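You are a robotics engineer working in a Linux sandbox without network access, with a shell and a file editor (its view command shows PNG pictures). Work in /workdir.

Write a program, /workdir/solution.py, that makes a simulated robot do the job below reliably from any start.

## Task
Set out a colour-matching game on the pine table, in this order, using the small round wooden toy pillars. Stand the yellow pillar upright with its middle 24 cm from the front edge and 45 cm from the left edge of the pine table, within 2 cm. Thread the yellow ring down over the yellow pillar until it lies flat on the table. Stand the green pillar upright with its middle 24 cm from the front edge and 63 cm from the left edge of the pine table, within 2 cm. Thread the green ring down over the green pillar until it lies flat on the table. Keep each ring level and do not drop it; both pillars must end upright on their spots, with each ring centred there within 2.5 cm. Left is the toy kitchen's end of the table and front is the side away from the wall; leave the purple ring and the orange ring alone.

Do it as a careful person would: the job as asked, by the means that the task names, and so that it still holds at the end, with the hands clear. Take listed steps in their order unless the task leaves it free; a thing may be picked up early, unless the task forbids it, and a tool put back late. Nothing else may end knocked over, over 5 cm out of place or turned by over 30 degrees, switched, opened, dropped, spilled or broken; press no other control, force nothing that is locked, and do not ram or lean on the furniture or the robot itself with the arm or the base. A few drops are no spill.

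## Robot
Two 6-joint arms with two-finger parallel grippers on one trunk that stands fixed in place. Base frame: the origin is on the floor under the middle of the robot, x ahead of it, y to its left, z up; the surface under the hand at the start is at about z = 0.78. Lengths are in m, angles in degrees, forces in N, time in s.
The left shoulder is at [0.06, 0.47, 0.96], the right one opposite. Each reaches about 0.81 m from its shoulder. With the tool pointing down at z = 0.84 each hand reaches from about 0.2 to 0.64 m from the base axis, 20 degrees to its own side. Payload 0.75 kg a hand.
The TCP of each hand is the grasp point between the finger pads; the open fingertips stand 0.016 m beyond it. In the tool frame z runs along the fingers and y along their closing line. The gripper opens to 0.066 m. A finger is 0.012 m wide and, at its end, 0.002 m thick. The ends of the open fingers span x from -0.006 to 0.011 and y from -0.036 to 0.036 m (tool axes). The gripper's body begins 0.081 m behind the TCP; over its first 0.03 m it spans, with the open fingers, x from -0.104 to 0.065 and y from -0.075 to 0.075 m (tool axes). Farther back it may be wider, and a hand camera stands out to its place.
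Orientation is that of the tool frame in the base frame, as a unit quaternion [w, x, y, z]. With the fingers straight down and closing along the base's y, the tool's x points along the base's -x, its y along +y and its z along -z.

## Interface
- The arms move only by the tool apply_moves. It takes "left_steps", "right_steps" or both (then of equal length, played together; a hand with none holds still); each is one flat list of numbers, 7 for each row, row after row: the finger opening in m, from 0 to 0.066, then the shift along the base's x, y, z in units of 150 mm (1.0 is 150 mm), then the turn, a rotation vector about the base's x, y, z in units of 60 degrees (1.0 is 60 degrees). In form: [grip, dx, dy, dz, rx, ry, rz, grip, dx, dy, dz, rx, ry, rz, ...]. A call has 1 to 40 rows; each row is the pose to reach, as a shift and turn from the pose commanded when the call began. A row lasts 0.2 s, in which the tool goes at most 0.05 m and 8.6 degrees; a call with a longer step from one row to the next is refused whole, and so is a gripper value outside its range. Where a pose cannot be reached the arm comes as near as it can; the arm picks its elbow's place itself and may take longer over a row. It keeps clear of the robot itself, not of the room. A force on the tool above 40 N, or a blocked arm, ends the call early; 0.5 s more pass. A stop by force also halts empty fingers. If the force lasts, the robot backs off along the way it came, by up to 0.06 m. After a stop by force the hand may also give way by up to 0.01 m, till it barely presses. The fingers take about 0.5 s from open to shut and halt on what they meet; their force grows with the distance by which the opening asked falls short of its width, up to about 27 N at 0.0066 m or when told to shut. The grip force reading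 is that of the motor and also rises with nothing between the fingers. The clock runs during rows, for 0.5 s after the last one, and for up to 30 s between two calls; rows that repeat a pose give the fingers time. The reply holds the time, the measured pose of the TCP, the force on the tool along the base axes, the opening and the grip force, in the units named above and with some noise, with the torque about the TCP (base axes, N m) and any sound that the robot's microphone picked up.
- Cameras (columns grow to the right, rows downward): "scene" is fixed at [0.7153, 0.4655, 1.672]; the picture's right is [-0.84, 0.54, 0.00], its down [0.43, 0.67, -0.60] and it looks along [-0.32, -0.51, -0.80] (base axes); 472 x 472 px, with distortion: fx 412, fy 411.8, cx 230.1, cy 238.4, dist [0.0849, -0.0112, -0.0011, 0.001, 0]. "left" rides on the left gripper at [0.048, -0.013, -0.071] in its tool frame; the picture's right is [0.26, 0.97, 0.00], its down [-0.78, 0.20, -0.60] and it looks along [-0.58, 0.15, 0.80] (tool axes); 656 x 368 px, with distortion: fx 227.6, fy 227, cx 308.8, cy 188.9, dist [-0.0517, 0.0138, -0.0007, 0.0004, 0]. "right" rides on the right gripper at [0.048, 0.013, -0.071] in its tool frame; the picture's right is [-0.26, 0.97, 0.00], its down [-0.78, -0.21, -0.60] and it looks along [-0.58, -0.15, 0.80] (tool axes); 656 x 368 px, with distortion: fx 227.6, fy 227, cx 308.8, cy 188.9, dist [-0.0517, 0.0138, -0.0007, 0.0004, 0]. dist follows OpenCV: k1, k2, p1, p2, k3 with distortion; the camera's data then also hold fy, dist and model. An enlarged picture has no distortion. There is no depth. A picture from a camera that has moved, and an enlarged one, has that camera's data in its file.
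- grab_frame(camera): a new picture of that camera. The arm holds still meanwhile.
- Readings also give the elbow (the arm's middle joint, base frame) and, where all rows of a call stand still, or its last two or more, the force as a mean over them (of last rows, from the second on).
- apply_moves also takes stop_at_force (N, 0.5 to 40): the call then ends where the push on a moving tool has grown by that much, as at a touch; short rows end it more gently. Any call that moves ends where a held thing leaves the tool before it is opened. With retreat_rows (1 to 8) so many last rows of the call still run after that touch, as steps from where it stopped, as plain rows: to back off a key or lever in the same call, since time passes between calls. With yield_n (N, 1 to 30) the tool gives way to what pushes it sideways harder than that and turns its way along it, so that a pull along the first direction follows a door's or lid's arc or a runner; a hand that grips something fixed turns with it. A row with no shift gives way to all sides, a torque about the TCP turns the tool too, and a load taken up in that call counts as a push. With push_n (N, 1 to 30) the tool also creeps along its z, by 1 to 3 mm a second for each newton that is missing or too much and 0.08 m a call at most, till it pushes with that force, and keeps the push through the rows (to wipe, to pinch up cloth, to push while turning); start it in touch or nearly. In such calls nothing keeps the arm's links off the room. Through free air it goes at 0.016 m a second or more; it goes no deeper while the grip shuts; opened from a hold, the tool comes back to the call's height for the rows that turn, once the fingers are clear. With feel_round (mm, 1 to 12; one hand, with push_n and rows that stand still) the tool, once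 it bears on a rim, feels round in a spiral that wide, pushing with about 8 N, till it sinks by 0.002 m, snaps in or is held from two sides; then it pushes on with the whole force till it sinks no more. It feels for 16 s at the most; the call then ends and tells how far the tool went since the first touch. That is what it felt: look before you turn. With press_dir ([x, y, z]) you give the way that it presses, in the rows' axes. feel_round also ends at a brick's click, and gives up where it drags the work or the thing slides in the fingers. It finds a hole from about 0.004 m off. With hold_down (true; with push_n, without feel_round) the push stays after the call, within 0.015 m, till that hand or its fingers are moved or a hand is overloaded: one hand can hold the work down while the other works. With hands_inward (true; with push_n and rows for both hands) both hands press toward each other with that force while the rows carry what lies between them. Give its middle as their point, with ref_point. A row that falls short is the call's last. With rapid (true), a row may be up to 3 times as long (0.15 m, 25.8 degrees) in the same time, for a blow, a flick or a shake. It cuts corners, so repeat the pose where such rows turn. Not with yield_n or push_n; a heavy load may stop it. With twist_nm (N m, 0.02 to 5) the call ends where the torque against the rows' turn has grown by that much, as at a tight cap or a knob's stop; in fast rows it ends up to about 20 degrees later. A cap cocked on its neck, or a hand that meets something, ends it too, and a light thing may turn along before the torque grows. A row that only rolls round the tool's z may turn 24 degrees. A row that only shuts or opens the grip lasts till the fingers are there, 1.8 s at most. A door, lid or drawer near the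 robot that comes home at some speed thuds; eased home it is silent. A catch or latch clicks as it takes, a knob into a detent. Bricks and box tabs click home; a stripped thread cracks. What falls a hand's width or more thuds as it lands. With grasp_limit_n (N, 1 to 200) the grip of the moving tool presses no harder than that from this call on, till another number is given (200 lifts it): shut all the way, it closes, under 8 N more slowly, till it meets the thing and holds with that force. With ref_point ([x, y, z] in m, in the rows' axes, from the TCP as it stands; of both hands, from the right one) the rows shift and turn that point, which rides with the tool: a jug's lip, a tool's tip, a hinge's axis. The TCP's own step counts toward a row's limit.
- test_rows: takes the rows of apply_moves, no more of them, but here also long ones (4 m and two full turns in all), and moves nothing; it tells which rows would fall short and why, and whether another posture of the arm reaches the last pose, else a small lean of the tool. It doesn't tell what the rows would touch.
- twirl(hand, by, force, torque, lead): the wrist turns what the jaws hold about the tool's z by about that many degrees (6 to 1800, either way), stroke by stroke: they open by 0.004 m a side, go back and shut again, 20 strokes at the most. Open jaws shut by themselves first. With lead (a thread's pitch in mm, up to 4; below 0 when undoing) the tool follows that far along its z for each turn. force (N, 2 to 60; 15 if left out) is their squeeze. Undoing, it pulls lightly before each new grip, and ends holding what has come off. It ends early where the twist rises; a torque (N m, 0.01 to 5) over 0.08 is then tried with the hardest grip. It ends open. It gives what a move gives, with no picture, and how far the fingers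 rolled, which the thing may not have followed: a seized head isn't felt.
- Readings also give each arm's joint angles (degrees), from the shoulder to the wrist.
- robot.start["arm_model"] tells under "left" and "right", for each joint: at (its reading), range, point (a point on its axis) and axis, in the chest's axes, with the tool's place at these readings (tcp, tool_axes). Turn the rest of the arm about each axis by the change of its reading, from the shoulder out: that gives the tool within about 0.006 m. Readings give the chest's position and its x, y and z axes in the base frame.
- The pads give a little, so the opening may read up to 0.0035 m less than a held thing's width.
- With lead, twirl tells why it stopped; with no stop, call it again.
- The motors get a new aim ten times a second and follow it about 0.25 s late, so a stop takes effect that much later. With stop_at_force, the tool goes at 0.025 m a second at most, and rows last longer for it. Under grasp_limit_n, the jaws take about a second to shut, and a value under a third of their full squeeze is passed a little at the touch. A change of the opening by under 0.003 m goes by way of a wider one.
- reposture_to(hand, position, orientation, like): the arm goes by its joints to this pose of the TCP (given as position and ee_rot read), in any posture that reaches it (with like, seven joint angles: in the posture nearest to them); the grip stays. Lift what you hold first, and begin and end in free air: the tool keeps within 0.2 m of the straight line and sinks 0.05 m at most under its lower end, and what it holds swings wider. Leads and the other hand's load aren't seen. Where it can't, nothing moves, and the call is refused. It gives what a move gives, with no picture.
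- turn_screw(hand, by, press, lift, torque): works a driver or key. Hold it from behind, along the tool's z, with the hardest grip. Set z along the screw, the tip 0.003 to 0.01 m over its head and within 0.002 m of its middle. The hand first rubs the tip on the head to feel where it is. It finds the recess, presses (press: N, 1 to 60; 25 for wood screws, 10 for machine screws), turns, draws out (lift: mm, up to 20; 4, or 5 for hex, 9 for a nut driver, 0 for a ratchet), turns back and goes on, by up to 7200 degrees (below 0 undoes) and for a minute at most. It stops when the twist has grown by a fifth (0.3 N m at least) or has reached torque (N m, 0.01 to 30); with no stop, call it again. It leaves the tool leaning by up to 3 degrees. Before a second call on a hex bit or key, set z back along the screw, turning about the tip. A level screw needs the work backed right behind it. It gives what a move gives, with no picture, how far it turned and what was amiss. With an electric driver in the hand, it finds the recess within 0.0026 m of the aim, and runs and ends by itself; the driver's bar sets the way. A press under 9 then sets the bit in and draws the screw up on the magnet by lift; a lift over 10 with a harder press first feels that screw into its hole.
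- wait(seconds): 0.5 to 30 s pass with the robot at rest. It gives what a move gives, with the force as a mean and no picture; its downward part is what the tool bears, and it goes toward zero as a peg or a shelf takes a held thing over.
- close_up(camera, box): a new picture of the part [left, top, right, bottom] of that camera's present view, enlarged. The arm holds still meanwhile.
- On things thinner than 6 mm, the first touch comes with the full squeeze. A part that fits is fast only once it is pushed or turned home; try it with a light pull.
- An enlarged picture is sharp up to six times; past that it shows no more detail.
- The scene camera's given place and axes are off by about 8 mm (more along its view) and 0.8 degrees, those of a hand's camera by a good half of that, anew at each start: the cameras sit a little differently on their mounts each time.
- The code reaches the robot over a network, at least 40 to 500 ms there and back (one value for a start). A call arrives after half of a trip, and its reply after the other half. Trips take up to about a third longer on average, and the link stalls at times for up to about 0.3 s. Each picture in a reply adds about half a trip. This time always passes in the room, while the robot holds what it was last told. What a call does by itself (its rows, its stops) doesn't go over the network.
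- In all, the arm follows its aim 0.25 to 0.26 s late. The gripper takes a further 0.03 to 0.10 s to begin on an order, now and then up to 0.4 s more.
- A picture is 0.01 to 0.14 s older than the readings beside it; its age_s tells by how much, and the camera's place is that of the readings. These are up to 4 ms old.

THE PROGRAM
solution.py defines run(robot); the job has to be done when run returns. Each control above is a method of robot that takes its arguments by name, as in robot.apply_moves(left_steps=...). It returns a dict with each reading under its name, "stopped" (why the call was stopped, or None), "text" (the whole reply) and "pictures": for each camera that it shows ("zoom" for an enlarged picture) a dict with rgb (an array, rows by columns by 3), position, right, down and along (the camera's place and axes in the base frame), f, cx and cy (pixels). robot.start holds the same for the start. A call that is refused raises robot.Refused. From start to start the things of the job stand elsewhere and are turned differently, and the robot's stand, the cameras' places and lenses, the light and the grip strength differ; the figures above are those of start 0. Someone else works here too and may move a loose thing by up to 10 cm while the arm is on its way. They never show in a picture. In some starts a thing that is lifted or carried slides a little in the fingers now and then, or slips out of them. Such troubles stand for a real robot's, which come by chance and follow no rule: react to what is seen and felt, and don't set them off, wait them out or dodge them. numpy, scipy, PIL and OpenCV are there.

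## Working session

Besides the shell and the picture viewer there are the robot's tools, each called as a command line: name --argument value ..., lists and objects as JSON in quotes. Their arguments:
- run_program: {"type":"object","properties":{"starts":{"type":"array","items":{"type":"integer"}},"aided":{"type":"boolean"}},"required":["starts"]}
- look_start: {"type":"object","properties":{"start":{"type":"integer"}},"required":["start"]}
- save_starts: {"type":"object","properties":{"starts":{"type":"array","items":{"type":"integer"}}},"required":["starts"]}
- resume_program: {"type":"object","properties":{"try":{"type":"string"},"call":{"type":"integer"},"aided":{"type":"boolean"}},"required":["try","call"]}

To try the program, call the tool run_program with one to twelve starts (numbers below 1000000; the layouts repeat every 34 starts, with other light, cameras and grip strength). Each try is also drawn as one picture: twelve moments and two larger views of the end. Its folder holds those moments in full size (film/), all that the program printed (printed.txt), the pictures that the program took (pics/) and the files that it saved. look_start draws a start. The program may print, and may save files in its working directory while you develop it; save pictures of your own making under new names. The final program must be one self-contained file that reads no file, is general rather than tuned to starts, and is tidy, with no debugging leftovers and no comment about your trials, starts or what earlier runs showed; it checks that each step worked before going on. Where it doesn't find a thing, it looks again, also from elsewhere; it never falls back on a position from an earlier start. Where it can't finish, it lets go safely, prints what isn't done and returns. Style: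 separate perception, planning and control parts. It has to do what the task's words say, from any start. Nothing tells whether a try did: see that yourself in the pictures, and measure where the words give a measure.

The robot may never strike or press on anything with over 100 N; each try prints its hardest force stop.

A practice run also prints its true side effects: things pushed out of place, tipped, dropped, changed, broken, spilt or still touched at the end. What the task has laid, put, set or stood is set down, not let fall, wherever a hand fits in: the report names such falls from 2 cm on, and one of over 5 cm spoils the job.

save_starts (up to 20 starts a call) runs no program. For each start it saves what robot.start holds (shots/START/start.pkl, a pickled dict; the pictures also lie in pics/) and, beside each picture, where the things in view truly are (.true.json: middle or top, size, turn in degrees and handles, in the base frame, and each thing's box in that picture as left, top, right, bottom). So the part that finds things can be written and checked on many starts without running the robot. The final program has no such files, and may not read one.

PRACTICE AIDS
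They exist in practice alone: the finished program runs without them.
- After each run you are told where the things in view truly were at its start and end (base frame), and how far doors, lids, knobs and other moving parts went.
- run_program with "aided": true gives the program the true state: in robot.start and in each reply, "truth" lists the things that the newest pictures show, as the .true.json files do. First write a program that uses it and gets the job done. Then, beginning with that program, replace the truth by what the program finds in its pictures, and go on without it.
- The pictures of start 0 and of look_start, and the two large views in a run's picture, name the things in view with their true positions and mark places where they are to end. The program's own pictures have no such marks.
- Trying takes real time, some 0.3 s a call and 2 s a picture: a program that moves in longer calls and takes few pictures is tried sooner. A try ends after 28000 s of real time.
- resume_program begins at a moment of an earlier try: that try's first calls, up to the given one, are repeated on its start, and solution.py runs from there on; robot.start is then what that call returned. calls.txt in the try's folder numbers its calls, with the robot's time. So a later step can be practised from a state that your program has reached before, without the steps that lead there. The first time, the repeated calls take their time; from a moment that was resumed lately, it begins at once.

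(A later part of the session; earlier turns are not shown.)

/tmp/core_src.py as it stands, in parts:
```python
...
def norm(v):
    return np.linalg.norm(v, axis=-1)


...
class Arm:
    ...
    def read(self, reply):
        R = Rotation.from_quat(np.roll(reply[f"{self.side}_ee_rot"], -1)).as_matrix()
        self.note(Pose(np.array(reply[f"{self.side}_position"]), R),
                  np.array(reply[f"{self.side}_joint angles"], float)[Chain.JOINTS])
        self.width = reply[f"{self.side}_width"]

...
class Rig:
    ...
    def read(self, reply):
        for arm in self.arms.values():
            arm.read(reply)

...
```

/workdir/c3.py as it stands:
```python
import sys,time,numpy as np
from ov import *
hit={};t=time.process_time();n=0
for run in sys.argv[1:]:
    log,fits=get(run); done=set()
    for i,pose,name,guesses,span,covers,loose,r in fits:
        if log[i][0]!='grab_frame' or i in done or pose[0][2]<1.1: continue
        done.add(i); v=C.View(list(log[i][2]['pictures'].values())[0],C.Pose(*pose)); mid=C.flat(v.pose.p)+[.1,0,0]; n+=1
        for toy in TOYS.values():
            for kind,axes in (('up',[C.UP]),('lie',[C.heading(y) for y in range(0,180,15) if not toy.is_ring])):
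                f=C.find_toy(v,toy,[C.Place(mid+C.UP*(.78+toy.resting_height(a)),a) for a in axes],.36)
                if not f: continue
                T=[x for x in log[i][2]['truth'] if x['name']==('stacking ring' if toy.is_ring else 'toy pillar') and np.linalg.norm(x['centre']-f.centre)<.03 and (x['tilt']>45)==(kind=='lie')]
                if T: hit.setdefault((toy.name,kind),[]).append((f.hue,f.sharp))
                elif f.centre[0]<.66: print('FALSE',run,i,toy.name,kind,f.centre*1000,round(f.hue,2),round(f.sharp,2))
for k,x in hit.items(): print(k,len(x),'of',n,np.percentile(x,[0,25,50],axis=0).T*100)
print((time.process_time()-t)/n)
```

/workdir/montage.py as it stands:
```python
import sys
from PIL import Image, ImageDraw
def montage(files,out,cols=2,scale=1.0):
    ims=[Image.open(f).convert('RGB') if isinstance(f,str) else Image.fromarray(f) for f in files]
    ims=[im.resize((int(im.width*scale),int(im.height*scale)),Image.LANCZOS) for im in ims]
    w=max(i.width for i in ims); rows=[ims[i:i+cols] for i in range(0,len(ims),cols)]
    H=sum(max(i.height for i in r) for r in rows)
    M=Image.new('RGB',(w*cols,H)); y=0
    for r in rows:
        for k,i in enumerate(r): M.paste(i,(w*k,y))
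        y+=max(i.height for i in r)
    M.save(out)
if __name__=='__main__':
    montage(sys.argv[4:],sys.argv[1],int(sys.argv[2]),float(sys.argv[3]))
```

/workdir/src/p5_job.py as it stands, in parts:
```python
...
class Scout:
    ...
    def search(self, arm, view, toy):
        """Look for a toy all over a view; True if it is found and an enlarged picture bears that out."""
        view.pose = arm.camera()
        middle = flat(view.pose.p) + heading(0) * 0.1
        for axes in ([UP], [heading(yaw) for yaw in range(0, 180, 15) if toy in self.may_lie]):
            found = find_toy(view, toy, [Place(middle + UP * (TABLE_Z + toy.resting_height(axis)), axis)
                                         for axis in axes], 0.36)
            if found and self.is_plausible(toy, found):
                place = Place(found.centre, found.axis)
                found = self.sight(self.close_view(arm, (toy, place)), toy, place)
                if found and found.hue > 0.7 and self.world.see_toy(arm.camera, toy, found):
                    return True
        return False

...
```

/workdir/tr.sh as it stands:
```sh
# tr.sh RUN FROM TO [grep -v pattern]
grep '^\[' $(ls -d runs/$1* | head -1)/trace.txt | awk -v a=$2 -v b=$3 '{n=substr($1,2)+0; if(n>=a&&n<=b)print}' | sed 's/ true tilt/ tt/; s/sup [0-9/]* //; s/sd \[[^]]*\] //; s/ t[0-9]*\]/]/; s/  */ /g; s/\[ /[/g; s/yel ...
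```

```bash
cd /workdir && python3 - <<'E'
s=open('c3.py').read()
s=s.replace("""    for i,pose,name,guesses,span,covers,loose,r in fits:
        if log[i][0]!='grab_frame' or i in done or pose[0][2]<1.1: continue
""","""    for i in range(1,len(log)):
        if log[i][0]!='grab_frame': continue
        p=np.array(list(log[i][2]['pictures'].values())[0]['position']); pose=[f[1] for f in fits if i<=f[0]<i+9 and np.linalg.norm(f[1][0]-p)<.04]
        if not pose or p[2]<1.1 or i>470: continue
        pose=pose[0]
""")
open('c3.py','w').write(s)
E
(python3 c3.py 030_start4 > /tmp/a.txt &  python3 c3.py 030_start0 023_start9 > /tmp/b.txt; wait); cat /tmp/a.txt /tmp/b.txt | cut -c1-150
```

```text
FALSE 030_start4 16 yellow pillar lie [358.8  50.3 802.5] 0.89 0.56
FALSE 030_start4 16 green pillar lie [350.7 -12.8 783.7] 1.0 0.65
FALSE 030_start4 208 yellow pillar lie [492.9  84.8 789.9] 0.86 0.42
FALSE 030_start4 329 green ring up [ 441.9 -183.1  792.1] 1.0 0.44
FALSE 030_start4 329 green pillar up [ 496.4 -111.7  802.9] 1.0 0.76
FALSE 030_start4 329 green pillar lie [ 515.7 -108.2  778.3] 1.0 0.7
FALSE 030_start4 332 green ring up [ 440.7 -189.3  791.7] 0.94 0.49
FALSE 030_start4 332 yellow pillar up [485.5  32.9 807.4] 0.9 0.24
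FALSE 030_start4 332 green pillar up [ 490.3 -118.4  809.1] 1.0 0.81
FALSE 030_start4 334 yellow pillar lie [478.5  50.6 808.3] 0.82 0.47
FALSE 030_start4 335 yellow ring up [484.4  56.6 794.7] 0.89 0.44
FALSE 030_start4 335 green ring up [ 438.7 -187.8  794.3] 1.0 0.5
FALSE 030_start4 335 green pillar up [ 492.4 -116.2  804.5] 1.0 0.78
FALSE 030_start4 350 green ring up [ 376.3 -115.1  792.4] 1.0 0.46
FALSE 030_start4 350 green pillar lie [ 517.2 -108.8  775.9] 1.0 0.65
FALSE 030_start4 353 green ring up [ 374.4 -119.3  793. ] 1.0 0.48
FALSE 030_start4 355 yellow pillar lie [477.7  52.5 810.5] 0.82 0.47
FALSE 030_start4 356 yellow pillar lie [484.6  69.6 799.2] 0.81 0.39
FALSE 030_start4 399 yellow pillar lie [476.5  53.  809.4] 0.82 0.41
FALSE 030_start4 400 yellow pillar lie [491.3  79.8 787.6] 0.86 0.43
FALSE 030_start4 403 yellow pillar lie [ 478.1 -497.4  798.6] 0.81 0.36
FALSE 030_start4 419 yellow pillar lie [490.7  39.4 796.7] 0.82 0.23
FALSE 030_start4 422 yellow pillar lie [489.8  79.6 789.2] 0.81 0.41
FALSE 030_start4 428 yellow pillar lie [509.7  62.7 790.4] 0.81 0.47
FALSE 030_start4 438 yellow pillar lie [ 467.9 -498.2  793.9] 0.87 0.37
FALSE 030_start4 444 yellow pillar lie [481.4  70.7 801.7] 0.85 0.4
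FALSE 030_start4 460 yellow pillar lie [ 468.6 -495.   793.9] 0.84 0.4
FALSE 030_start4 465 yellow pillar lie [476.1  53.3 811.6] 0.85 0.45
FALSE 030_start4 466 yellow pillar lie [479.4  46.  819.5] 0.87 0.47
('yellow ring', 'up') 12 of 70 [[87.1 88.4 89.3]
 [41.9 42.3 45.7]]
('green ring', 'up') 25 of 70 [[ 81.2  93.8 100. ]
 [ 41.2  45.7  48.3]]
('yellow pillar', 'up') 2 of 70 [[95.8 96.9 97.9]
 [70.1 71.5 73. ]]
('green pillar', 'up') 5 of 70 [[100.  100.  100. ]
 [ 86.8  88.4  90.1]]
('green pillar', 'lie') 22 of 70 [[83.3 95.8 95.8]
 [53.6 70.4 74.8]]
4.004448199914286
FALSE 030_start0 9 yellow pillar lie [649.7 464.1 807.9] 0.84 0.46
FALSE 030_start0 10 yellow pillar lie [391.8  98.3 777.8] 1.0 0.54
FALSE 030_start0 13 yellow pillar lie [396.5 103.8 778.2] 0.98 0.56
FALSE 030_start0 264 yellow pillar lie [480.5 121.1 809. ] 0.88 0.41
FALSE 023_start9 6 yellow pillar lie [335.6 209.4 798.6] 0.81 0.49
FALSE 023_start9 7 yellow pillar lie [ 468.1 -444.9  800.2] 0.83 0.43
FALSE 023_start9 9 yellow pillar lie [342.4 222.6 809. ] 0.82 0.46
FALSE 023_start9 10 yellow pillar lie [362.9  94.7 788.8] 0.82 0.49
FALSE 023_start9 15 yellow pillar lie [351.4 205.4 798.8] 0.81 0.46
FALSE 023_start9 16 yellow pillar lie [365.2  76.5 808.4] 0.89 0.57
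FALSE 023_start9 16 green pillar lie [374.2  33.4 794.7] 1.0 0.69
('green ring', 'up') 10 of 20 [[ 81.9  89.1 100. ]
 [ 45.7  53.   60.1]]
('yellow ring', 'up') 6 of 20 [[ 84.9  93.4 100. ]
 [ 52.1  56.9  61. ]]
('yellow pillar', 'up') 4 of 20 [[87.5 96.1 99.5]
 [76.7 82.8 86.5]]
('green pillar', 'up') 4 of 20 [[100.  100.  100. ]
 [ 81.2  87.9  91. ]]
7.47326250045
```

```bash
cd /workdir && sed -i 's/if found and found.hue > 0.7 and self.world.see_toy/if found and found.hue > 0.7 and found.sharp > 0.45 and self.world.see_toy/' src/p5_job.py
```

```text
(no output)
```

run_program --starts '[4,9,10,13]' --aided true

```text
start 4: the program ran to its end; ended at 423 s after 295 calls; force stops 1, the hardest at 40 N; side effects: none; picture: runs/031_start4/film.png
truly, at the start (base frame, m): toy pillar middle [0.353, 0.044, 0.81], turned -158.0 degrees; pine table top [0.47, -0.295, 0.78], turned -90.0 degrees; stacking ring middle [0.317, 0.257, 0.793], turned 90.0 degrees; toy pillar middle [0.34, -0.031, 0.81], turned 39.0 degrees; stacking ring middle [0.28, -0.136, 0.793], turned -96.0 degrees; letter block X middle [0.447, -0.4, 0.799], turned -90.0 degrees
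truly, at the end (base frame, m): toy pillar middle [0.48, 0.064, 0.81], turned -146.0 degrees; pine table top [0.47, -0.295, 0.78], turned -90.0 degrees; stacking ring middle [0.48, 0.063, 0.793], turned 45.0 degrees; toy pillar middle [0.483, -0.106, 0.81], turned 25.0 degrees; stacking ring middle [0.482, -0.106, 0.793], turned -92.0 degrees; letter block V middle [0.516, -0.383, 0.799], turned -90.0 degrees; board book middle [0.607, -0.35, 0.788], turned -90.0 degrees; letter block X middle [0.447, -0.4, 0.799], turned -90.0 degrees; letter block M middle [0.779, -0.209, 0.803], turned -90.0 degrees; letter block I middle [0.779, -0.156, 0.803], turned -92.0 degrees; letter block Y middle [0.467, -0.48, 0.799], turned -90.0 degrees; letter block R middle [0.779, -0.268, 0.803], turned -96.0 degrees; letter block E middle [0.779, -0.097, 0.803], turned -95.0 degrees; letter block W middle [0.347, -0.48, 0.799], turned -90.0 degrees; letter block A middle [0.779, -0.036, 0.803], turned -87.0 degrees; letter block N middle [0.837, -0.208, 0.803], turned -95.0 degrees
Setback: a move was cut short (stopped in row 5 (left hand): the held thing left the tool; the commanded pose is now the measured one).
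Setback: the yellow ring is not where it was.
Setback: the left arm cannot reach.
dips [4, 41] calls 296 time 421.4 cpu 64

start 9: the program ran to its end; ended at 248 s after 203 calls; force stops 0; side effects: none; picture: runs/031_start9/film.png
truly, at the start (base frame, m): toy pillar middle [0.36, 0.069, 0.81], turned 94.0 degrees; pine table top [0.47, -0.245, 0.78], turned -90.0 degrees; stacking ring middle [0.35, 0.222, 0.793], turned -109.0 degrees; toy pillar middle [0.365, 0.015, 0.81], turned -134.0 degrees; stacking ring middle [0.306, -0.166, 0.793], turned -47.0 degrees; letter block X middle [0.453, -0.35, 0.799], turned -90.0 degrees; letter block V middle [0.522, -0.333, 0.799], turned -90.0 degrees; letter block W middle [0.353, -0.43, 0.799], turned -90.0 degrees; board book middle [0.613, -0.3, 0.788], turned -90.0 degrees; letter block Y middle [0.473, -0.43, 0.799], turned -90.0 degrees
truly, at the end (base frame, m): toy pillar middle [0.479, 0.111, 0.81], turned 109.0 degrees; pine table top [0.47, -0.245, 0.78], turned -90.0 degrees; stacking ring middle [0.48, 0.111, 0.793], turned -105.0 degrees; toy pillar middle [0.487, -0.065, 0.81], turned -148.0 degrees; stacking ring middle [0.488, -0.066, 0.793], turned -46.0 degrees; letter block W middle [0.353, -0.43, 0.799], turned -90.0 degrees; letter block X middle [0.453, -0.35, 0.799], turned -90.0 degrees; letter block Y middle [0.473, -0.43, 0.799], turned -90.0 degrees; board book middle [0.393, -0.56, 0.788], turned -84.0 degrees; letter block V middle [0.522, -0.333, 0.799], turned -90.0 degrees; wax crayon middle [0.6, -0.52, 0.786], turned -87.0 degrees; board book middle [0.613, -0.3, 0.788], turned -90.0 degrees; wax crayon middle [0.59, -0.55, 0.786], turned -92.0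 degrees; wax crayon middle [0.58, -0.58, 0.786], turned -83.0 degrees; wax crayon middle [0.57, -0.61, 0.786], turned -87.0 degrees; wax crayon middle [0.56, -0.64, 0.786], turned -87.0 degrees
Setback: the green ring does not come down.
dips [6, 15] calls 204 time 247.6 cpu 46

start 10: the program ran to its end; ended at 227 s after 172 calls; force stops 0; side effects: none; picture: runs/031_start10/film.png
truly, at the start (base frame, m): toy pillar middle [0.383, 0.074, 0.81], turned -11.0 degrees; pine table top [0.47, -0.295, 0.78], turned -90.0 degrees; stacking ring middle [0.326, 0.186, 0.793], turned 41.0 degrees; toy pillar middle [0.369, -0.023, 0.81], turned -70.0 degrees; stacking ring middle [0.331, -0.198, 0.793], turned -147.0 degrees; letter block X middle [0.465, -0.4, 0.799], turned -90.0 degrees; letter block V middle [0.535, -0.383, 0.799], turned -90.0 degrees; letter block W middle [0.365, -0.48, 0.799], turned -90.0 degrees; board book middle [0.625, -0.35, 0.788], turned -90.0 degrees; letter block Y middle [0.485, -0.48, 0.799], turned -90.0 degrees
truly, at the end (base frame, m): toy pillar middle [0.48, 0.06, 0.81], turned -14.0 degrees; pine table top [0.47, -0.295, 0.78], turned -90.0 degrees; stacking ring middle [0.48, 0.059, 0.793], turned 42.0 degrees; toy pillar middle [0.487, -0.11, 0.81], turned -82.0 degrees; stacking ring middle [0.488, -0.11, 0.793], turned -160.0 degrees; letter block W middle [0.365, -0.48, 0.799], turned -90.0 degrees; letter block X middle [0.465, -0.4, 0.799], turned -90.0 degrees; letter block Y middle [0.485, -0.48, 0.799], turned -90.0 degrees; letter block V middle [0.535, -0.383, 0.799], turned -90.0 degrees; board book middle [0.405, -0.61, 0.788], turned -84.0 degrees; board book middle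 [0.625, -0.35, 0.788], turned -90.0 degrees; wax crayon middle [0.6, -0.57, 0.786], turned -87.0 degrees; wax crayon middle [0.59, -0.6, 0.786], turned -92.0 degrees; toy car middle [0.679, 0.41, 0.802], turned -60.0 degrees; wax crayon middle [0.58, -0.63, 0.786], turned -83.0 degrees; wax crayon middle [0.57, -0.66, 0.786], turned -87.0 degrees
Setback: the yellow pillar is not where it was.
dips [3, 9] calls 173 time 227.2 cpu 59

start 13: the program ran to its end; ended at 471 s after 398 calls; force stops 0; side effects: none; picture: runs/031_start13/film.png
truly, at the start (base frame, m): toy pillar middle [0.295, 0.106, 0.81], turned 116.0 degrees; pine table top [0.42, -0.245, 0.78], turned -90.0 degrees; stacking ring middle [0.424, 0.214, 0.793], turned -99.0 degrees; toy pillar middle [0.314, -0.003, 0.81], turned 157.0 degrees; stacking ring middle [0.294, -0.189, 0.793], turned 152.0 degrees; letter block X middle [0.397, -0.35, 0.799], turned -90.0 degrees; letter block V middle [0.467, -0.333, 0.799], turned -90.0 degrees; board book middle [0.557, -0.3, 0.788], turned -90.0 degrees; letter block W middle [0.297, -0.43, 0.799], turned -90.0 degrees; letter block Y middle [0.417, -0.43, 0.799], turned -90.0 degrees; letter block I middle [0.729, -0.105, 0.803], turned -92.0 degrees; letter block E middle [0.729, -0.047, 0.803], turned -95.0 degrees; letter block M middle [0.729, -0.159, 0.803], turned -90.0 degrees; letter block A middle [0.729, 0.014, 0.803], turned -87.0 degrees; letter block R middle [0.729, -0.218, 0.803], turned -96.0 degrees
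truly, at the end (base frame, m): toy pillar middle [0.432, 0.114, 0.81], turned 101.0 degrees; pine table top [0.42, -0.245, 0.78], turned -90.0 degrees; stacking ring middle [0.432, 0.114, 0.793], turned -116.0 degrees; toy pillar middle [0.426, -0.055, 0.81], turned 152.0 degrees; stacking ring middle [0.426, -0.055, 0.793], turned -167.0 degrees; letter block W middle [0.297, -0.43, 0.799], turned -90.0 degrees; letter block X middle [0.397, -0.35, 0.799], turned -90.0 degrees; letter block Y middle [0.417, -0.43, 0.799], turned -90.0 degrees; letter block V middle [0.467, -0.333, 0.799], turned -90.0 degrees; board book middle [0.337, -0.56, 0.788], turned -84.0 degrees; board book middle [0.557, -0.3, 0.788], turned -90.0 degrees; wax crayon middle [0.55, -0.52, 0.786], turned -87.0 degrees; wax crayon middle [0.54, -0.55, 0.786], turned -92.0 degrees; wax crayon middle [0.53, -0.58, 0.786], turned -83.0 degrees; wax crayon middle [0.52, -0.61, 0.786], turned -87.0 degrees; wax crayon middle [0.51, -0.64, 0.786], turned -87.0 degrees
Setback: the yellow pillar is not seen on its spot.
Setback: the green ring has slipped out.
dips [5, 10, 34, 6] calls 399 time 471.2 cpu 89
```

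```bash
cd /workdir; for s in 4 9 10 13; do echo "-- $s"; grep '==\|SETBACK' runs/031_start$s/trace.txt | sed 's/ t[0-9]*\]//; s/== //; s/\[//; s/yellow /y/g; s/green /g/g' | cut -c1-60 | tr '\n' ';'; echo; done; bash tr.sh 031_start4 30 100 'move.*xxx' | head -120
```

```text
-- 4
2 survey;17 take ypillar;27 carry;29 lower;32 release;36 take yring;48 carry;49 SETBACK a move was cut short (stopped in row 5 (left hand;49 let_go;50 release;56 survey;66 take yring;71 SETBACK the yring is not where it was;71 let_go;75 survey;82 take yring;94 carry;95 start_onto ypillar;105 lower;110 release;115 take gpillar;125 carry;127 lower;130 release;134 take gring;151 carry;152 start_onto gpillar;156 SETBACK a move was cut short (stopped in row 10 (left ha;279 lower;285 SETBACK the left arm cannot reach;285 let_go;286 lower;286 SETBACK the left arm cannot reach;286 release;292 survey;295 SETBACK the left arm cannot reach;
-- 9
2 survey;17 take ypillar;27 carry;29 lower;32 release;36 take yring;49 carry;50 start_onto ypillar;64 lower;71 release;76 take gpillar;88 carry;90 lower;93 release;97 take gring;125 carry;126 start_onto gpillar;174 lower;184 SETBACK the gring does not come down;184 let_go;185 lower;187 release;193 survey;
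-- 10
2 survey;17 take ypillar;29 carry;31 lower;34 release;38 take yring;50 carry;51 start_onto ypillar;59 lower;66 release;71 take gpillar;81 carry;83 lower;86 release;90 take gring;106 carry;107 start_onto gpillar;137 lower;147 release;154 move_aside yring;154 SETBACK the yring is in the way;154 make_way yring;154 move_aside yring;154 move_aside ypillar;154 take ypillar;158 SETBACK the ypillar is not where it was;158 let_go;162 survey;
-- 13
2 survey;17 take ypillar;30 carry;32 lower;35 release;39 take yring;51 carry;52 start_onto ypillar;64 SETBACK the ypillar is not seen on its spot;64 let_go;67 lower;76 release;82 survey;89 take yring;101 carry;102 start_onto ypillar;124 lower;131 release;136 take gpillar;151 carry;153 lower;156 release;160 take gring;180 carry;181 start_onto gpillar;287 SETBACK the gring has slipped out;287 let_go;288 release;294 survey;304 stage gring gpillar;304 take gring;318 carry;320 lower;329 release;333 take gring;349 carry;350 start_onto gpillar;371 lower;382 release;391 survey;
[30] move l [488.8 62.4 817. ] e [-0.8 1.3 -1. ] r 0.3 w 28.3 F [4 -4 5]
[31] see ypillar [486. 64.7 813.7] ax [0. 0.1] hue 0.98 sh 0.59 d [-0.1 0.1 0.1] err [9. -2. 1.] tt 0
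[31] LOAD ypillar [486. 64.7 813.7] ax [0. 0.1]
[32] move l [488.9 62.3 808.9] e [1.2 -0.8 4. ] r 0.6 w 28.3 F [-7 5 7]
[32] == release
[32] put ypillar
[33] fingers left 0.0533 0.0
[34] move l [485.2 66.8 834.4] e [1.1 -0.1 1.9] r 0.5 w 53.3 F [15 -15 -5]
[35] move l [479.3 73.9 870. ] e [1.5 0.7 -0.2] r 0.4 w 53.3 F [16 -16 -3]
[36] see ypillar [488.2 61.2 810.3] ax [0.6 -0.5] hue 0.99 sh 0.81 d [-0.3 -1.5 0.3] err [9. -3. 0.] tt 0
[36] == take yring
[37] move l [307.6 284.3 870. ] e [-0.1 -0.7 0.6] r 0.3 w 65.9 F [9 -8 -5] | r [300. -399.6 1000. ] e [2.5 1.1 1.4] r 0.2 w 65.9 F [-10 -5 -7]
[38] see yring [324.5 252.3 792.9] ax [0.2 0.3] hue 1.00 sh 0.76 d [-1. -1. -0.1] err [8. -5. -0.] tt 0
[38] see ypillar [484.2 64.8 812.7] ax [-0.5 -0.9] hue 0.61 sh 0.78 d [-5.9 4.7 2.7] err [5. 1. 3.] tt 0
[38] see gpillar [350.7 -36. 810.7] ax [-0.1 -0.6] hue 0.75 sh 0.61 d [2. -0.3 0.7] err [11. -5. 1.] tt 0
[39] move l [310.4 278.7 821. ] e [-0.2 -0.1 -0.5] r 0.5 w 65.9 F [2 0 7]
[40] see yring [325.3 253.6 793. ] ax [0. -0.] hue 0.88 sh 0.84 d [0.1 0.6 -0. ] err [8. -3. -0.] tt 0
[41] move l [312.6 275. 786. ] e [-1.1 2.2 -0.7] r 0.5 w 65.9 F [3 -2 4]
[42] move l [312.6 275. 786. ] e [-1.1 -0.4 -0.4] r 0.3 w 65.9 F [0 3 -3]
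[43] see yring [325.3 253.5 793. ] ax [-0. 0.] hue 0.62 sh 0.88 d [-0.1 0.4 -0. ] err [8. -4. -0.] tt 0
[44] move l [318.4 262. 785.5] e [0.6 1.4 0.8] r 0.2 w 65.9 F [-8 7 3]
[45] fingers left 0.0638 6.8
[46] fingers left 0.0632 24.8
[47] move l [318.8 262.1 798.4] e [-1.4 2.3 0.1] r 0.4 w 63.2 F [-2 0 -11]
[48] see yring [323.9 250.8 805.3] ax [0.1 0.1] hue 0.92 sh 0.89 d [-0. -4.2 0.3] err [8. -4. 0.] tt 0
[48] LOAD yring [323.9 250.8 805.3] ax [0.1 0.1]
[48] == carry
[49] SETBACK a move was cut short (stopped in row 5 (left hand): the held thing left the tool; the commanded pose is now the measured one)
[49] == let_go
[50] == release
[50] put yring
[51] fingers left 0.0659 0.0
[52] move l [334.9 246.6 823.2] e [2.6 -2.1 10.5] r 1.9 w 65.9 F [-1 0 -10]
[53] move l [334.7 248.7 870. ] e [4.3 -1.9 8.9] r 1.9 w 65.9 F [-1 -2 -11]
[54] move l [339. 246.8 878.9] e [1.1 -0.1 0.8] r 0.2 w 65.9 F [0 -2 -8] | r [304.2 -397.6 1002.8] e [0.1 -0. 0.2] r 0.0 w 65.9 F [-3 0 -4]
[56] == survey
[57] move l [279.6 425.1 1079. ] e [3.9 -0.6 -1.6] r 1.0 w 65.9 F [0 -1 -8] | r [284.3 -151.4 1069.9] e [0.1 -2.1 0.4] r 0.2 w 65.9 F [-10 -16 -11]
[59] see gpillar [353.7 -43.5 806.2] ax [1.8 1.6] hue 0.91 sh 0.27 d [4.7 -7.8 -3.8] err [14. -12. -4.] tt 0
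[59] see gring [288.3 -139.3 792.9] ax [0.2 2. ] hue 1.00 sh 0.55 d [-0.1 2.1 -0.1] err [8. -3. -0.] tt 0
[59] search left yring
[59] search right yring
[59] search left ypillar
[59] search right ypillar
[59] edge front [249.6 443.4 247.7 115.8] {'front': 3, 'left': 3} spot [488.1 62.8] 
[59] edge left [343.3 509.9 264.1 512.6] {'front': 3, 'left': 4} spot [488.2 62.3] 
[59] edge front [249.1 84. 247.8 -450. ] {'front': 4, 'left': 4} spot [488.2 62.3] 
[60] move l [319.4 361.1 1086. ] e [0.4 -2.1 -1.9] r 0.5 w 65.9 F [-9 5 -6] | r [325.5 -107. 1077.9] e [0.5 1.4 0.1] r 0.3 w 65.9 F [-6 -10 -4]
[62] see gpillar [347.7 -34.6 810.6] ax [-0.4 -0.8] hue 0.92 sh 0.85 d [-1.5 1.4 0.6] err [8. -4. 1.] tt 0
[62] see gring [289.4 -142.2 793.1] ax [-0.4 1.9] hue 1.00 sh 0.46 d [1.3 -0.8 0.1] err [9. -6. 0.] tt 0
[62] see gpillar [348.9 -36.3 806.1] ax [0.9 1.9] hue 1.00 sh 0.90 d [-0.1 -0.5 -3.9] err [9. -5. -4.] tt 0
[62] search left yring
[62] see yring [375.3 188.8 791.8] ax [0.9 0.7] hue 1.00 sh 0.57 d wide err [9. -5. -1.] tt 0
[63] see yring [375.2 189.8 793.5] ax [0.2 0.3] hue 0.94 sh 0.79 d [-0.1 1. 1.7] err [9. -4. 0.] tt 0
[63] see yring [375.9 188.2 791.7] ax [0.9 0.8] hue 1.00 sh 0.58 d [0.7 -1.4 -1.3] err [10. -6. -1.] tt 0
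[63] see yring [373.9 187.9 796.7] ax [0.6 0.3] hue 1.00 sh 0.63 d [-1.5 -1.4 3.7] err [8. -6. 4.] tt 0
[63] search left ypillar
[63] see ypillar [367.5 197. 805.8] ax [54.8 16.3] hue 0.81 sh 0.48 d wide err [-112. 133. -4.] tt 0
[63] search right ypillar
[63] edge left [475.7 513.1 276.5 513.9] {'front': 4, 'left': 5} spot [487.7 62.1] 
[64] move l [372.8 297.6 1095.5] e [-0.6 0.8 -1.4] r 0.4 w 65.9 F [-9 7 -7] | r [380.2 -143.1 1088.7] e [-1.1 0.1 2.2] r 0.4 w 65.9 F [14 18 11]
[66] see yring [375.4 189.7 791.9] ax [-0.2 0.4] hue 0.90 sh 0.51 d [0.2 0.4 -1.1] err [9. -4. -1.] tt 0
[66] see ypillar [488.4 58.8 810.8] ax [-0.9 0.8] hue 0.81 sh 0.73 d [0.3 -0.4 0.8] err [9. -5. 1.] tt 0
[66] see gpillar [348.9 -36.6 809.1] ax [0.5 -1.2] hue 1.00 sh 0.32 d [0.4 -0.3 -0.9] err [9. -6. -1.] tt 0
[66] see yring [372.9 183.3 797.4] ax [1.2 0.6] hue 1.00 sh 0.46 d [-1.8 -6.1 4.4] err [7. -11. 4.] tt 0
[66] see ypillar [489.6 60.7 807.6] ax [0.7 1.7] hue 1.00 sh 0.89 d [1.9 1.8 -2.4] err [11. -3. -2.] tt 0
[66] see gpillar [346.3 -36.2 810. ] ax [1.8 -1.3] hue 0.67 sh 0.23 d [-1.8 0.1 -0. ] err [6. -5. -0.] tt 0
[66] edge left [548.7 512.9 395.1 509.9] {'front': 4, 'left': 6} spot [486.7 61.4] 
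[66] == take yring
[67] move l [348.9 214.1 870. ] e [2.7 1.5 -0.9] r 0.3 w 65.9 F [1 -1 7] | r [300. -399.6 1000. ] e [0.7 -0. -0.6] r 0.3 w 65.9 F [12 5 5]
[68] see yring [373.3 189.7 792.6] ax [0.4 0.2] hue 1.00 sh 0.77 d [-0.8 0.8 -0.4] err [7. -4. -0.] tt 0
[68] see ypillar [485.1 61.2 811.8] ax [-0.4 -0.6] hue 0.69 sh 0.77 d [-2.2 2.8 1.8] err [6. -3. 2.] tt 0
[69] move l [353. 209.8 821. ] e [0.9 0.6 -0.5] r 0.1 w 65.9 F [0 0 6]
[70] MISS yring
[71] search left yring
[71] SETBACK the yring is not where it was
[71] == let_go
[73] move l [349.3 214.9 870. ] e [-1.5 0.7 -2.6] r 0.5 w 65.9 F [0 -2 -10] | r [300. -400.1 998.6] e [0.2 -0. -0. ] r 0.1 w 65.9 F [0 0 0]
[75] == survey
[76] move l [279.6 425.1 1079. ] e [0.7 -1.9 -2.1] r 0.6 w 65.9 F [2 -1 -9] | r [284.3 -151.4 1069.9] e [-0.3 1. -2.3] r 0.1 w 65.9 F [-11 -16 -12]
[78] see gpillar [350.8 -43.3 807. ] ax [1.3 0.5] hue 0.73 sh 0.24 d [3.6 -6.6 -3. ] err [11. -12. -3.] tt 0
[78] see gring [286.3 -140.2 792. ] ax [-0.2 1.7] hue 1.00 sh 0.54 d [-0.2 1.3 -1. ] err [6. -4. -1.] tt 0
[78] search left yring
[78] search right yring
[78] search left ypillar
[78] search right ypillar
[78] edge front [248. 420. 246.1 111.6] {'front': 5, 'left': 6} spot [486.6 61.3] 
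[78] edge front [247.6 66.5 244.7 -449.5] {'front': 6, 'left': 6} spot [486.7 61.3] 
[79] move l [319.4 361.1 1086. ] e [-0.3 0.4 1.7] r 0.2 w 65.9 F [-9 6 -7] | r [325.5 -107. 1077.9] e [3. 1.3 0.6] r 0.4 w 65.9 F [-12 -18 -12]
[81] see gpillar [345.9 -35.6 810.1] ax [-0.2 -0.8] hue 1.00 sh 0.88 d [-1.3 1.1 0.1] err [6. -5. 0.] tt 0
[81] see gring [287.5 -142.6 792.9] ax [0.4 2.3] hue 1.00 sh 0.45 d [1.3 -1.1 -0.1] err [7. -7. -0.] tt 0
[81] see ypillar [484.9 54.7 809.2] ax [-0.1 -1.4] hue 0.73 sh 0.23 d [-2. -3.7 -0.8] err [6. -9. -1.] tt 0
[81] see gpillar [347.3 -34.9 808. ] ax [1. 1.9] hue 1.00 sh 0.92 d [0.3 1.5 -2. ] err [7. -4. -2.] tt 0
[81] search left yring
[81] see yring [453.2 241.9 791.8] ax [1.1 -0.4] hue 0.81 sh 0.44 d wide err [9. -5. -1.] tt 0
[82] see yring [452.8 242.9 793.4] ax [0.2 -0.1] hue 0.81 sh 0.64 d [-0.4 1. 1.6] err [9. -4. 0.] tt 0
[82] put yring
[82] see yring [454.4 241.4 791.8] ax [0.9 -0.3] hue 0.81 sh 0.45 d [1.2 -1.4 -1.2] err [10. -6. -1.] tt 0
[82] see yring [449.8 241.5 800.2] ax [0. 0.5] hue 1.00 sh 0.48 d [-3.8 -0.9 7.2] err [6. -6. 7.] tt 0
[82] edge left [480.3 514.5 279.9 515. ] {'front': 6, 'left': 7} spot [486.3 61.3] 
[82] == take yring
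[83] move l [421. 261.4 870. ] e [-2.6 -1. 1.4] r 0.4 w 65.9 F [-8 6 2] | r [300. -399.6 1000. ] e [-2.9 -1.2 -1.1] r 0.1 w 65.9 F [13 5 6]
[84] see yring [452.4 244.4 793.1] ax [0.5 0.4] hue 1.00 sh 0.79 d [0.5 0.9 0.1] err [8. -3. 0.] tt 0
[85] move l [426.4 258.4 821. ] e [-1.4 0.5 0.1] r 0.4 w 65.9 F [1 -2 6]
[86] see yring [452.1 244.2 793.3] ax [0.3 0.1] hue 1.00 sh 0.91 d [-0. 0.7 0.3] err [8. -3. 0.] tt 0
[87] move l [430.3 256.2 786. ] e [-0.6 0.8 -1.5] r 0.4 w 65.9 F [-11 4 4]
[88] move l [430.3 256.2 786. ] e [1. 0.3 -1.1] r 0.1 w 65.9 F [7 -4 -7]
[89] see yring [452.2 243.9 793.2] ax [0.3 -0.1] hue 0.81 sh 0.86 d [-0.1 0.4 0.2] err [8. -3. 0.] tt 0
[90] move l [443.7 248.7 784.6] e [-0.7 1.7 -1.7] r 0.3 w 65.9 F [-12 8 2]
[91] fingers left 0.0636 5.7
[92] fingers left 0.0613 26.3
[93] move l [444.2 249.6 794.8] e [-1.4 0.6 -0.4] r 0.2 w 61.3 F [-2 0 -10]
[94] see yring [455.6 242.5 804.6] ax [-0.1 -0.1] hue 1.00 sh 0.89 d [4.5 -1.3 -0. ] err [9. -4. -0.] tt 0
[94] LOAD yring [455.6 242.5 804.6] ax [-0.1 -0.1]
[94] == carry
[95] move l [463.7 141.2 794.8] e [-0.4 1.4 -0.3] r 0.3 w 61.3 F [-13 13 2]
[95] == start_onto ypillar
[96] move l [463.3 142.5 856.8] e [-0.1 -1.6 0.8] r 0.3 w 61.3 F [1 -1 -9]
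[97] see yring [473.6 130.3 868. ] ax [-0.4 0.2] hue 0.95 sh 0.87 d [0. -0.1 -0.1] err [9. -5. -1.] tt 0
[97] LOAD yring [473.6 130.3 868. ] ax [-0.4 0.2]
[98] move l [476.1 67.2 854.9] e [0.2 3.3 -0.6] r 0.2 w 61.3 F [-18 19 -1]
```

```bash
cd /workdir && bash tr.sh 031_start10 64 160 'move' | grep 'ypillar\|yring' ; echo; bash tr.sh 031_start13 51 82 'zzz' | head -60
```

```text
[65] see yring [486.1 67.8 795.8] ax [0.5 -0.5] hue 0.69 sh 0.92 d [0. -0. -0.] err [7. 7. 1.] tt 2
[65] LOAD yring [486.1 67.8 795.8] ax [0.5 -0.5]
[66] put yring
[70] see yring [488. 64.6 794.4] ax [-0.3 0.6] hue 1.00 sh 0.95 d [-0.3 -1.9 1.4] err [8. 6. 1.] tt 0
[71] see ypillar [486.3 67.5 810.1] ax [-0.5 -0.8] hue 0.93 sh 0.80 d [-1.4 1. 0.1] err [6. 7. 0.] tt 0
[73] see yring [488. 63.8 796.1] ax [-0.8 0.1] hue 1.00 sh 0.87 d [0.3 -1.9 3.1] err [8. 5. 3.] tt 0
[73] see ypillar [487.5 66.7 810.3] ax [0.4 1.3] hue 1.00 sh 0.78 d [0.4 0.2 0.3] err [7. 7. 0.] tt 0
[93] see ypillar [502.8 105.8 810.3] ax [-2.2 1.7] hue 1.00 sh 0.56 d [15.3 37.7 0.3] err [23. 46. 0.] tt 0
[93] put ypillar
[154] SETBACK the yring is in the way
[154] == make_way yring
[154] == take ypillar
[157] MISS ypillar
[158] search left ypillar
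[158] SETBACK the ypillar is not where it was

[51] see yring [434.3 218.1 804.1] ax [-0.2 0.3] hue 1.00 sh 0.88 d [1. 0.3 -0.2] err [8. 4. 0.] tt 0
[51] LOAD yring [434.3 218.1 804.1] ax [-0.2 0.3]
[51] == carry
[52] move l [430. 198. 796.9] e [1.2 1.4 -0.3] r 0.2 w 63.8 F [-11 9 1]
[52] == start_onto ypillar
[53] move l [431.1 199.4 858.9] e [0.7 0.4 0.8] r 0.2 w 63.8 F [-2 1 -8]
[54] see yring [439.1 193. 868.2] ax [-0.2 0. ] hue 0.95 sh 0.90 d [0. -0.1 -0.1] err [9. 3. 0.] tt 0
[54] LOAD yring [439.1 193. 868.2] ax [-0.2 0. ]
[55] move l [435.8 123.5 857. ] e [-0.7 0.5 0.4] r 0.2 w 63.8 F [-13 13 -2]
[56] see yring [442.3 116.9 865.8] ax [-0. 0.1] hue 1.00 sh 0.89 d [-0. 0. -0.] err [10. 3. -0.] tt 0
[56] MISS ypillar
[56] LOAD yring [442.3 116.9 865.8] ax [-0. 0.1] miss [-0.4 0.4 12.8] seen False
[57] move l [435.8 123.5 849. ] e [-0.5 0.1 -0. ] r 0.1 w 63.8 F [2 0 5]
[58] see yring [442.7 116.8 857.1] ax [0.1 -0. ] hue 1.00 sh 0.89 d [-0. 0. -0.] err [10. 4. 0.] tt 0
[58] MISS ypillar
[58] LOAD yring [442.7 116.8 857.1] ax [0.1 -0. ] miss [0. 0.3 4.1] seen False
[59] move l [435.8 123.5 849. ] e [-0.7 0.4 1.1] r 0.1 w 63.8 F [9 -8 -5]
[60] see yring [442.3 116.8 858.1] ax [0.1 0. ] hue 1.00 sh 0.90 d [-0. 0. 0.] err [10. 3. 0.] tt 0
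[60] MISS ypillar
[60] LOAD yring [442.3 116.8 858.1] ax [0.1 0. ] miss [-0.4 0.3 5.1] seen False
[61] move l [435.8 123.5 849. ] e [1.3 -1.7 1.8] r 0.3 w 63.8 F [-13 12 0]
[62] see yring [444.6 115.1 858.8] ax [-0.2 0.3] hue 1.00 sh 0.90 d [0. -0. 0.] err [10. 3. -0.] tt 0
[62] MISS ypillar
[62] LOAD yring [444.6 115.1 858.8] ax [-0.2 0.3] miss [2. -1.4 5.8] seen False
[63] move l [435.8 123.5 848.9] e [-0.1 -0.2 2. ] r 0.1 w 63.8 F [16 -14 -4]
[64] see yring [442.9 116.5 859.2] ax [0. 0.1] hue 1.00 sh 0.89 d [0. 0. -0.] err [10. 4. 0.] tt 0
[64] MISS ypillar
[64] LOAD yring [442.9 116.5 859.2] ax [0. 0.1] miss [0.2 0. 6.2] seen False
[64] SETBACK the ypillar is not seen on its spot
[64] == let_go
[66] move l [435.4 123.4 859.1] e [-1.2 1. 0.1] r 0.2 w 63.8 F [-1 3 -10]
[67] move l [367.1 139. 859.1] e [-0.4 0. -2.5] r 0.2 w 63.8 F [11 -12 -2]
[67] == lower
[68] move l [367.2 139. 838.5] e [0.1 -0.1 -1.9] r 0.3 w 63.8 F [3 -3 5]
[69] see yring [374.6 131.8 844.8] ax [0.2 -0.1] hue 0.93 sh 0.87 d [-0. 0. -0.] err [10. 3. -0.] tt 0
[69] LOAD yring [374.6 131.8 844.8] ax [0.2 -0.1]
[70] move l [367.2 139. 818.8] e [-0.9 -0.4 -1.4] r 0.3 w 63.8 F [2 -3 6]
[71] see yring [373.6 131.7 825.7] ax [0.3 -0.2] hue 0.99 sh 0.89 d [0. 0. 0.] err [10. 3. -0.] tt 0
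[71] LOAD yring [373.6 131.7 825.7] ax [0.3 -0.2]
[72] move l [367.2 139. 799.6] e [-0.6 -0.3 -0.1] r 0.4 w 63.8 F [2 -3 5]
[73] see yring [373.6 131.6 807.7] ax [0.3 -0.2] hue 1.00 sh 0.91 d [-0. 0. 0.] err [10. 4. -0.] tt 0
[73] LOAD yring [373.6 131.6 807.7] ax [0.3 -0.2]
[74] move l [367.2 139. 789.9] e [-0.4 -0.5 -0.9] r 0.3 w 63.8 F [2 -3 5]
[75] see yring [373.8 131.6 797.2] ax [0.3 -0.2] hue 1.00 sh 0.92 d [-0. 0. 0.] err [10. 4. 0.] tt 0
[75] LOAD yring [373.8 131.6 797.2] ax [0.3 -0.2]
[76] move l [367.2 139. 781.9] e [0.7 -1.5 3. ] r 0.1 w 63.8 F [1 0 12]
[76] == release
[76] put yring
[77] fingers left 0.0661 0.1
[78] move l [363.8 141.9 816.6] e [1.6 -0.2 -0.7] r 0.1 w 66.1 F [-2 2 -10]
[79] move l [360.7 146.6 870. ] e [1.1 -0.9 1.2] r 0.2 w 66.1 F [-2 1 -10]
[80] move l [361.7 145.7 871.2] e [0.2 -0. 0.4] r 0.1 w 66.1 F [-3 3 -4] | r [296.5 -399.8 996.1] e [0.1 -0.1 0.1] r 0.0 w 66.1 F [1 1 0]
[82] == survey
```

```bash
cd /workdir && python3 ov.py 031_start13 3 0.9 56 60r 60 $(grep 'see ypillar\|MISS ypillar' <(bash tr.sh 031_start13 102 124) | head -3 | sed 's/^\[\([0-9]*\)\].*/\1/') ; bash tr.sh 031_start13 102 131 'move' | grep -v 'see yring'; bash tr.sh 031_start13 30 41 | grep ypillar
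```

```text
[102] == start_onto ypillar
[104] LOAD yring [375.6 122. 867.4] ax [0.1 0.3]
[106] MISS ypillar
[106] LOAD yring [440.3 112.8 864.4] ax [-0.1 0.1] miss [0.4 -0. 11.4] seen False
[108] see ypillar [440.6 113.8 809.3] ax [-0.1 0. ] hue 1.00 sh 1.00 d [0.7 1. -0.7] err [10. -1. -1.] tt 0
[108] LOAD yring [440.7 111.3 857.2] ax [0.1 0.2] miss [0.9 -1.7 4.2] seen True
[110] see ypillar [439.7 112.5 809.6] ax [0.1 0.2] hue 1.00 sh 1.00 d [-0. -0.4 -0.4] err [9. -2. -0.] tt 0
[110] LOAD yring [440.3 111.4 858.2] ax [-0.1 0.2] miss [0.6 -1.6 5.2] seen True
[112] see ypillar [439.1 113.4 810.7] ax [0.1 -0.2] hue 0.60 sh 1.00 d [-0.5 0.5 0.7] err [7. -2. 1.] tt 0
[112] LOAD yring [439.9 111.7 853. ] ax [-0.2 0.3] miss [0.2 -1.2 -0. ] seen True
[114] see ypillar [439.8 112.6 810. ] ax [-0.1 -0.1] hue 1.00 sh 1.00 d [0.1 -0.4 -0. ] err [8. -2. -0.] tt 0
[114] LOAD yring [439.9 111.9 859. ] ax [-0.1 0.1] miss [0.2 -1. 6. ] seen True
[116] see ypillar [439.6 113.7 811.2] ax [0.2 -0. ] hue 0.60 sh 1.00 d [-0.1 0.8 1.2] err [8. -0. 1.] tt 0
[116] LOAD yring [440. 111.4 852.5] ax [0.2 -0. ] miss [0.3 -1.5 -0.5] seen True
[118] see ypillar [439.4 112.3 810.4] ax [0.1 0.1] hue 0.78 sh 1.00 d [-0.3 -0.6 0.4] err [7. -2. 0.] tt 0
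[118] LOAD yring [440.9 114.4 857.2] ax [0.1 -0.1] miss [1.2 1.5 4.2] seen True
[120] see ypillar [439.9 112.6 809.7] ax [0. 0.2] hue 0.89 sh 1.00 d [0.2 -0.3 -0.3] err [8. -1. -0.] tt 0
[120] LOAD yring [441.1 114.3 857.6] ax [-0.1 0. ] miss [1.4 1.4 4.6] seen True
[122] see ypillar [439.9 113. 809.6] ax [-0.2 -0.3] hue 0.50 sh 1.00 d [0.2 0.2 -0.4] err [8. -1. -0.] tt 0
[122] LOAD yring [438.7 113.4 854. ] ax [0.3 -0.3] miss [-1.1 0.5 1. ] seen True
[124] see ypillar [439.3 113.3 810.7] ax [-0. -0.5] hue 0.67 sh 1.00 d [-0.4 0.4 0.7] err [7. -1. 1.] tt 0
[124] LOAD yring [439.4 112.6 848.7] ax [-0. 0.] miss [-0.2 -0.3 -4.3] seen True
[124] == lower
[126] LOAD yring [439.4 112.9 830.7] ax [0.1 -0.1]
[128] LOAD yring [439. 113.2 813.5] ax [0.1 -0.1]
[130] LOAD yring [438.9 113.5 797.5] ax [0.2 -0.2]
[131] == release
[131] put yring
[30] see ypillar [306.6 106.4 825.6] ax [-0.6 0.1] hue 1.00 sh 0.68 d [0. 0.3 0.5] err [10. 2. 1.] tt 0
[30] LOAD ypillar [306.6 106.4 825.6] ax [-0.6 0.1]
[34] see ypillar [440.3 120.6 813.1] ax [1.1 -0.1] hue 0.87 sh 0.72 d [0.4 -0.1 -0.2] err [10. 4. 1.] tt 1
[34] LOAD ypillar [440.3 120.6 813.1] ax [1.1 -0.1]
[35] put ypillar
[39] see ypillar [442. 118.7 810.3] ax [0.5 -0.7] hue 1.00 sh 0.81 d [0.5 0. 0.3] err [11. 4. 0.] tt 0
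```

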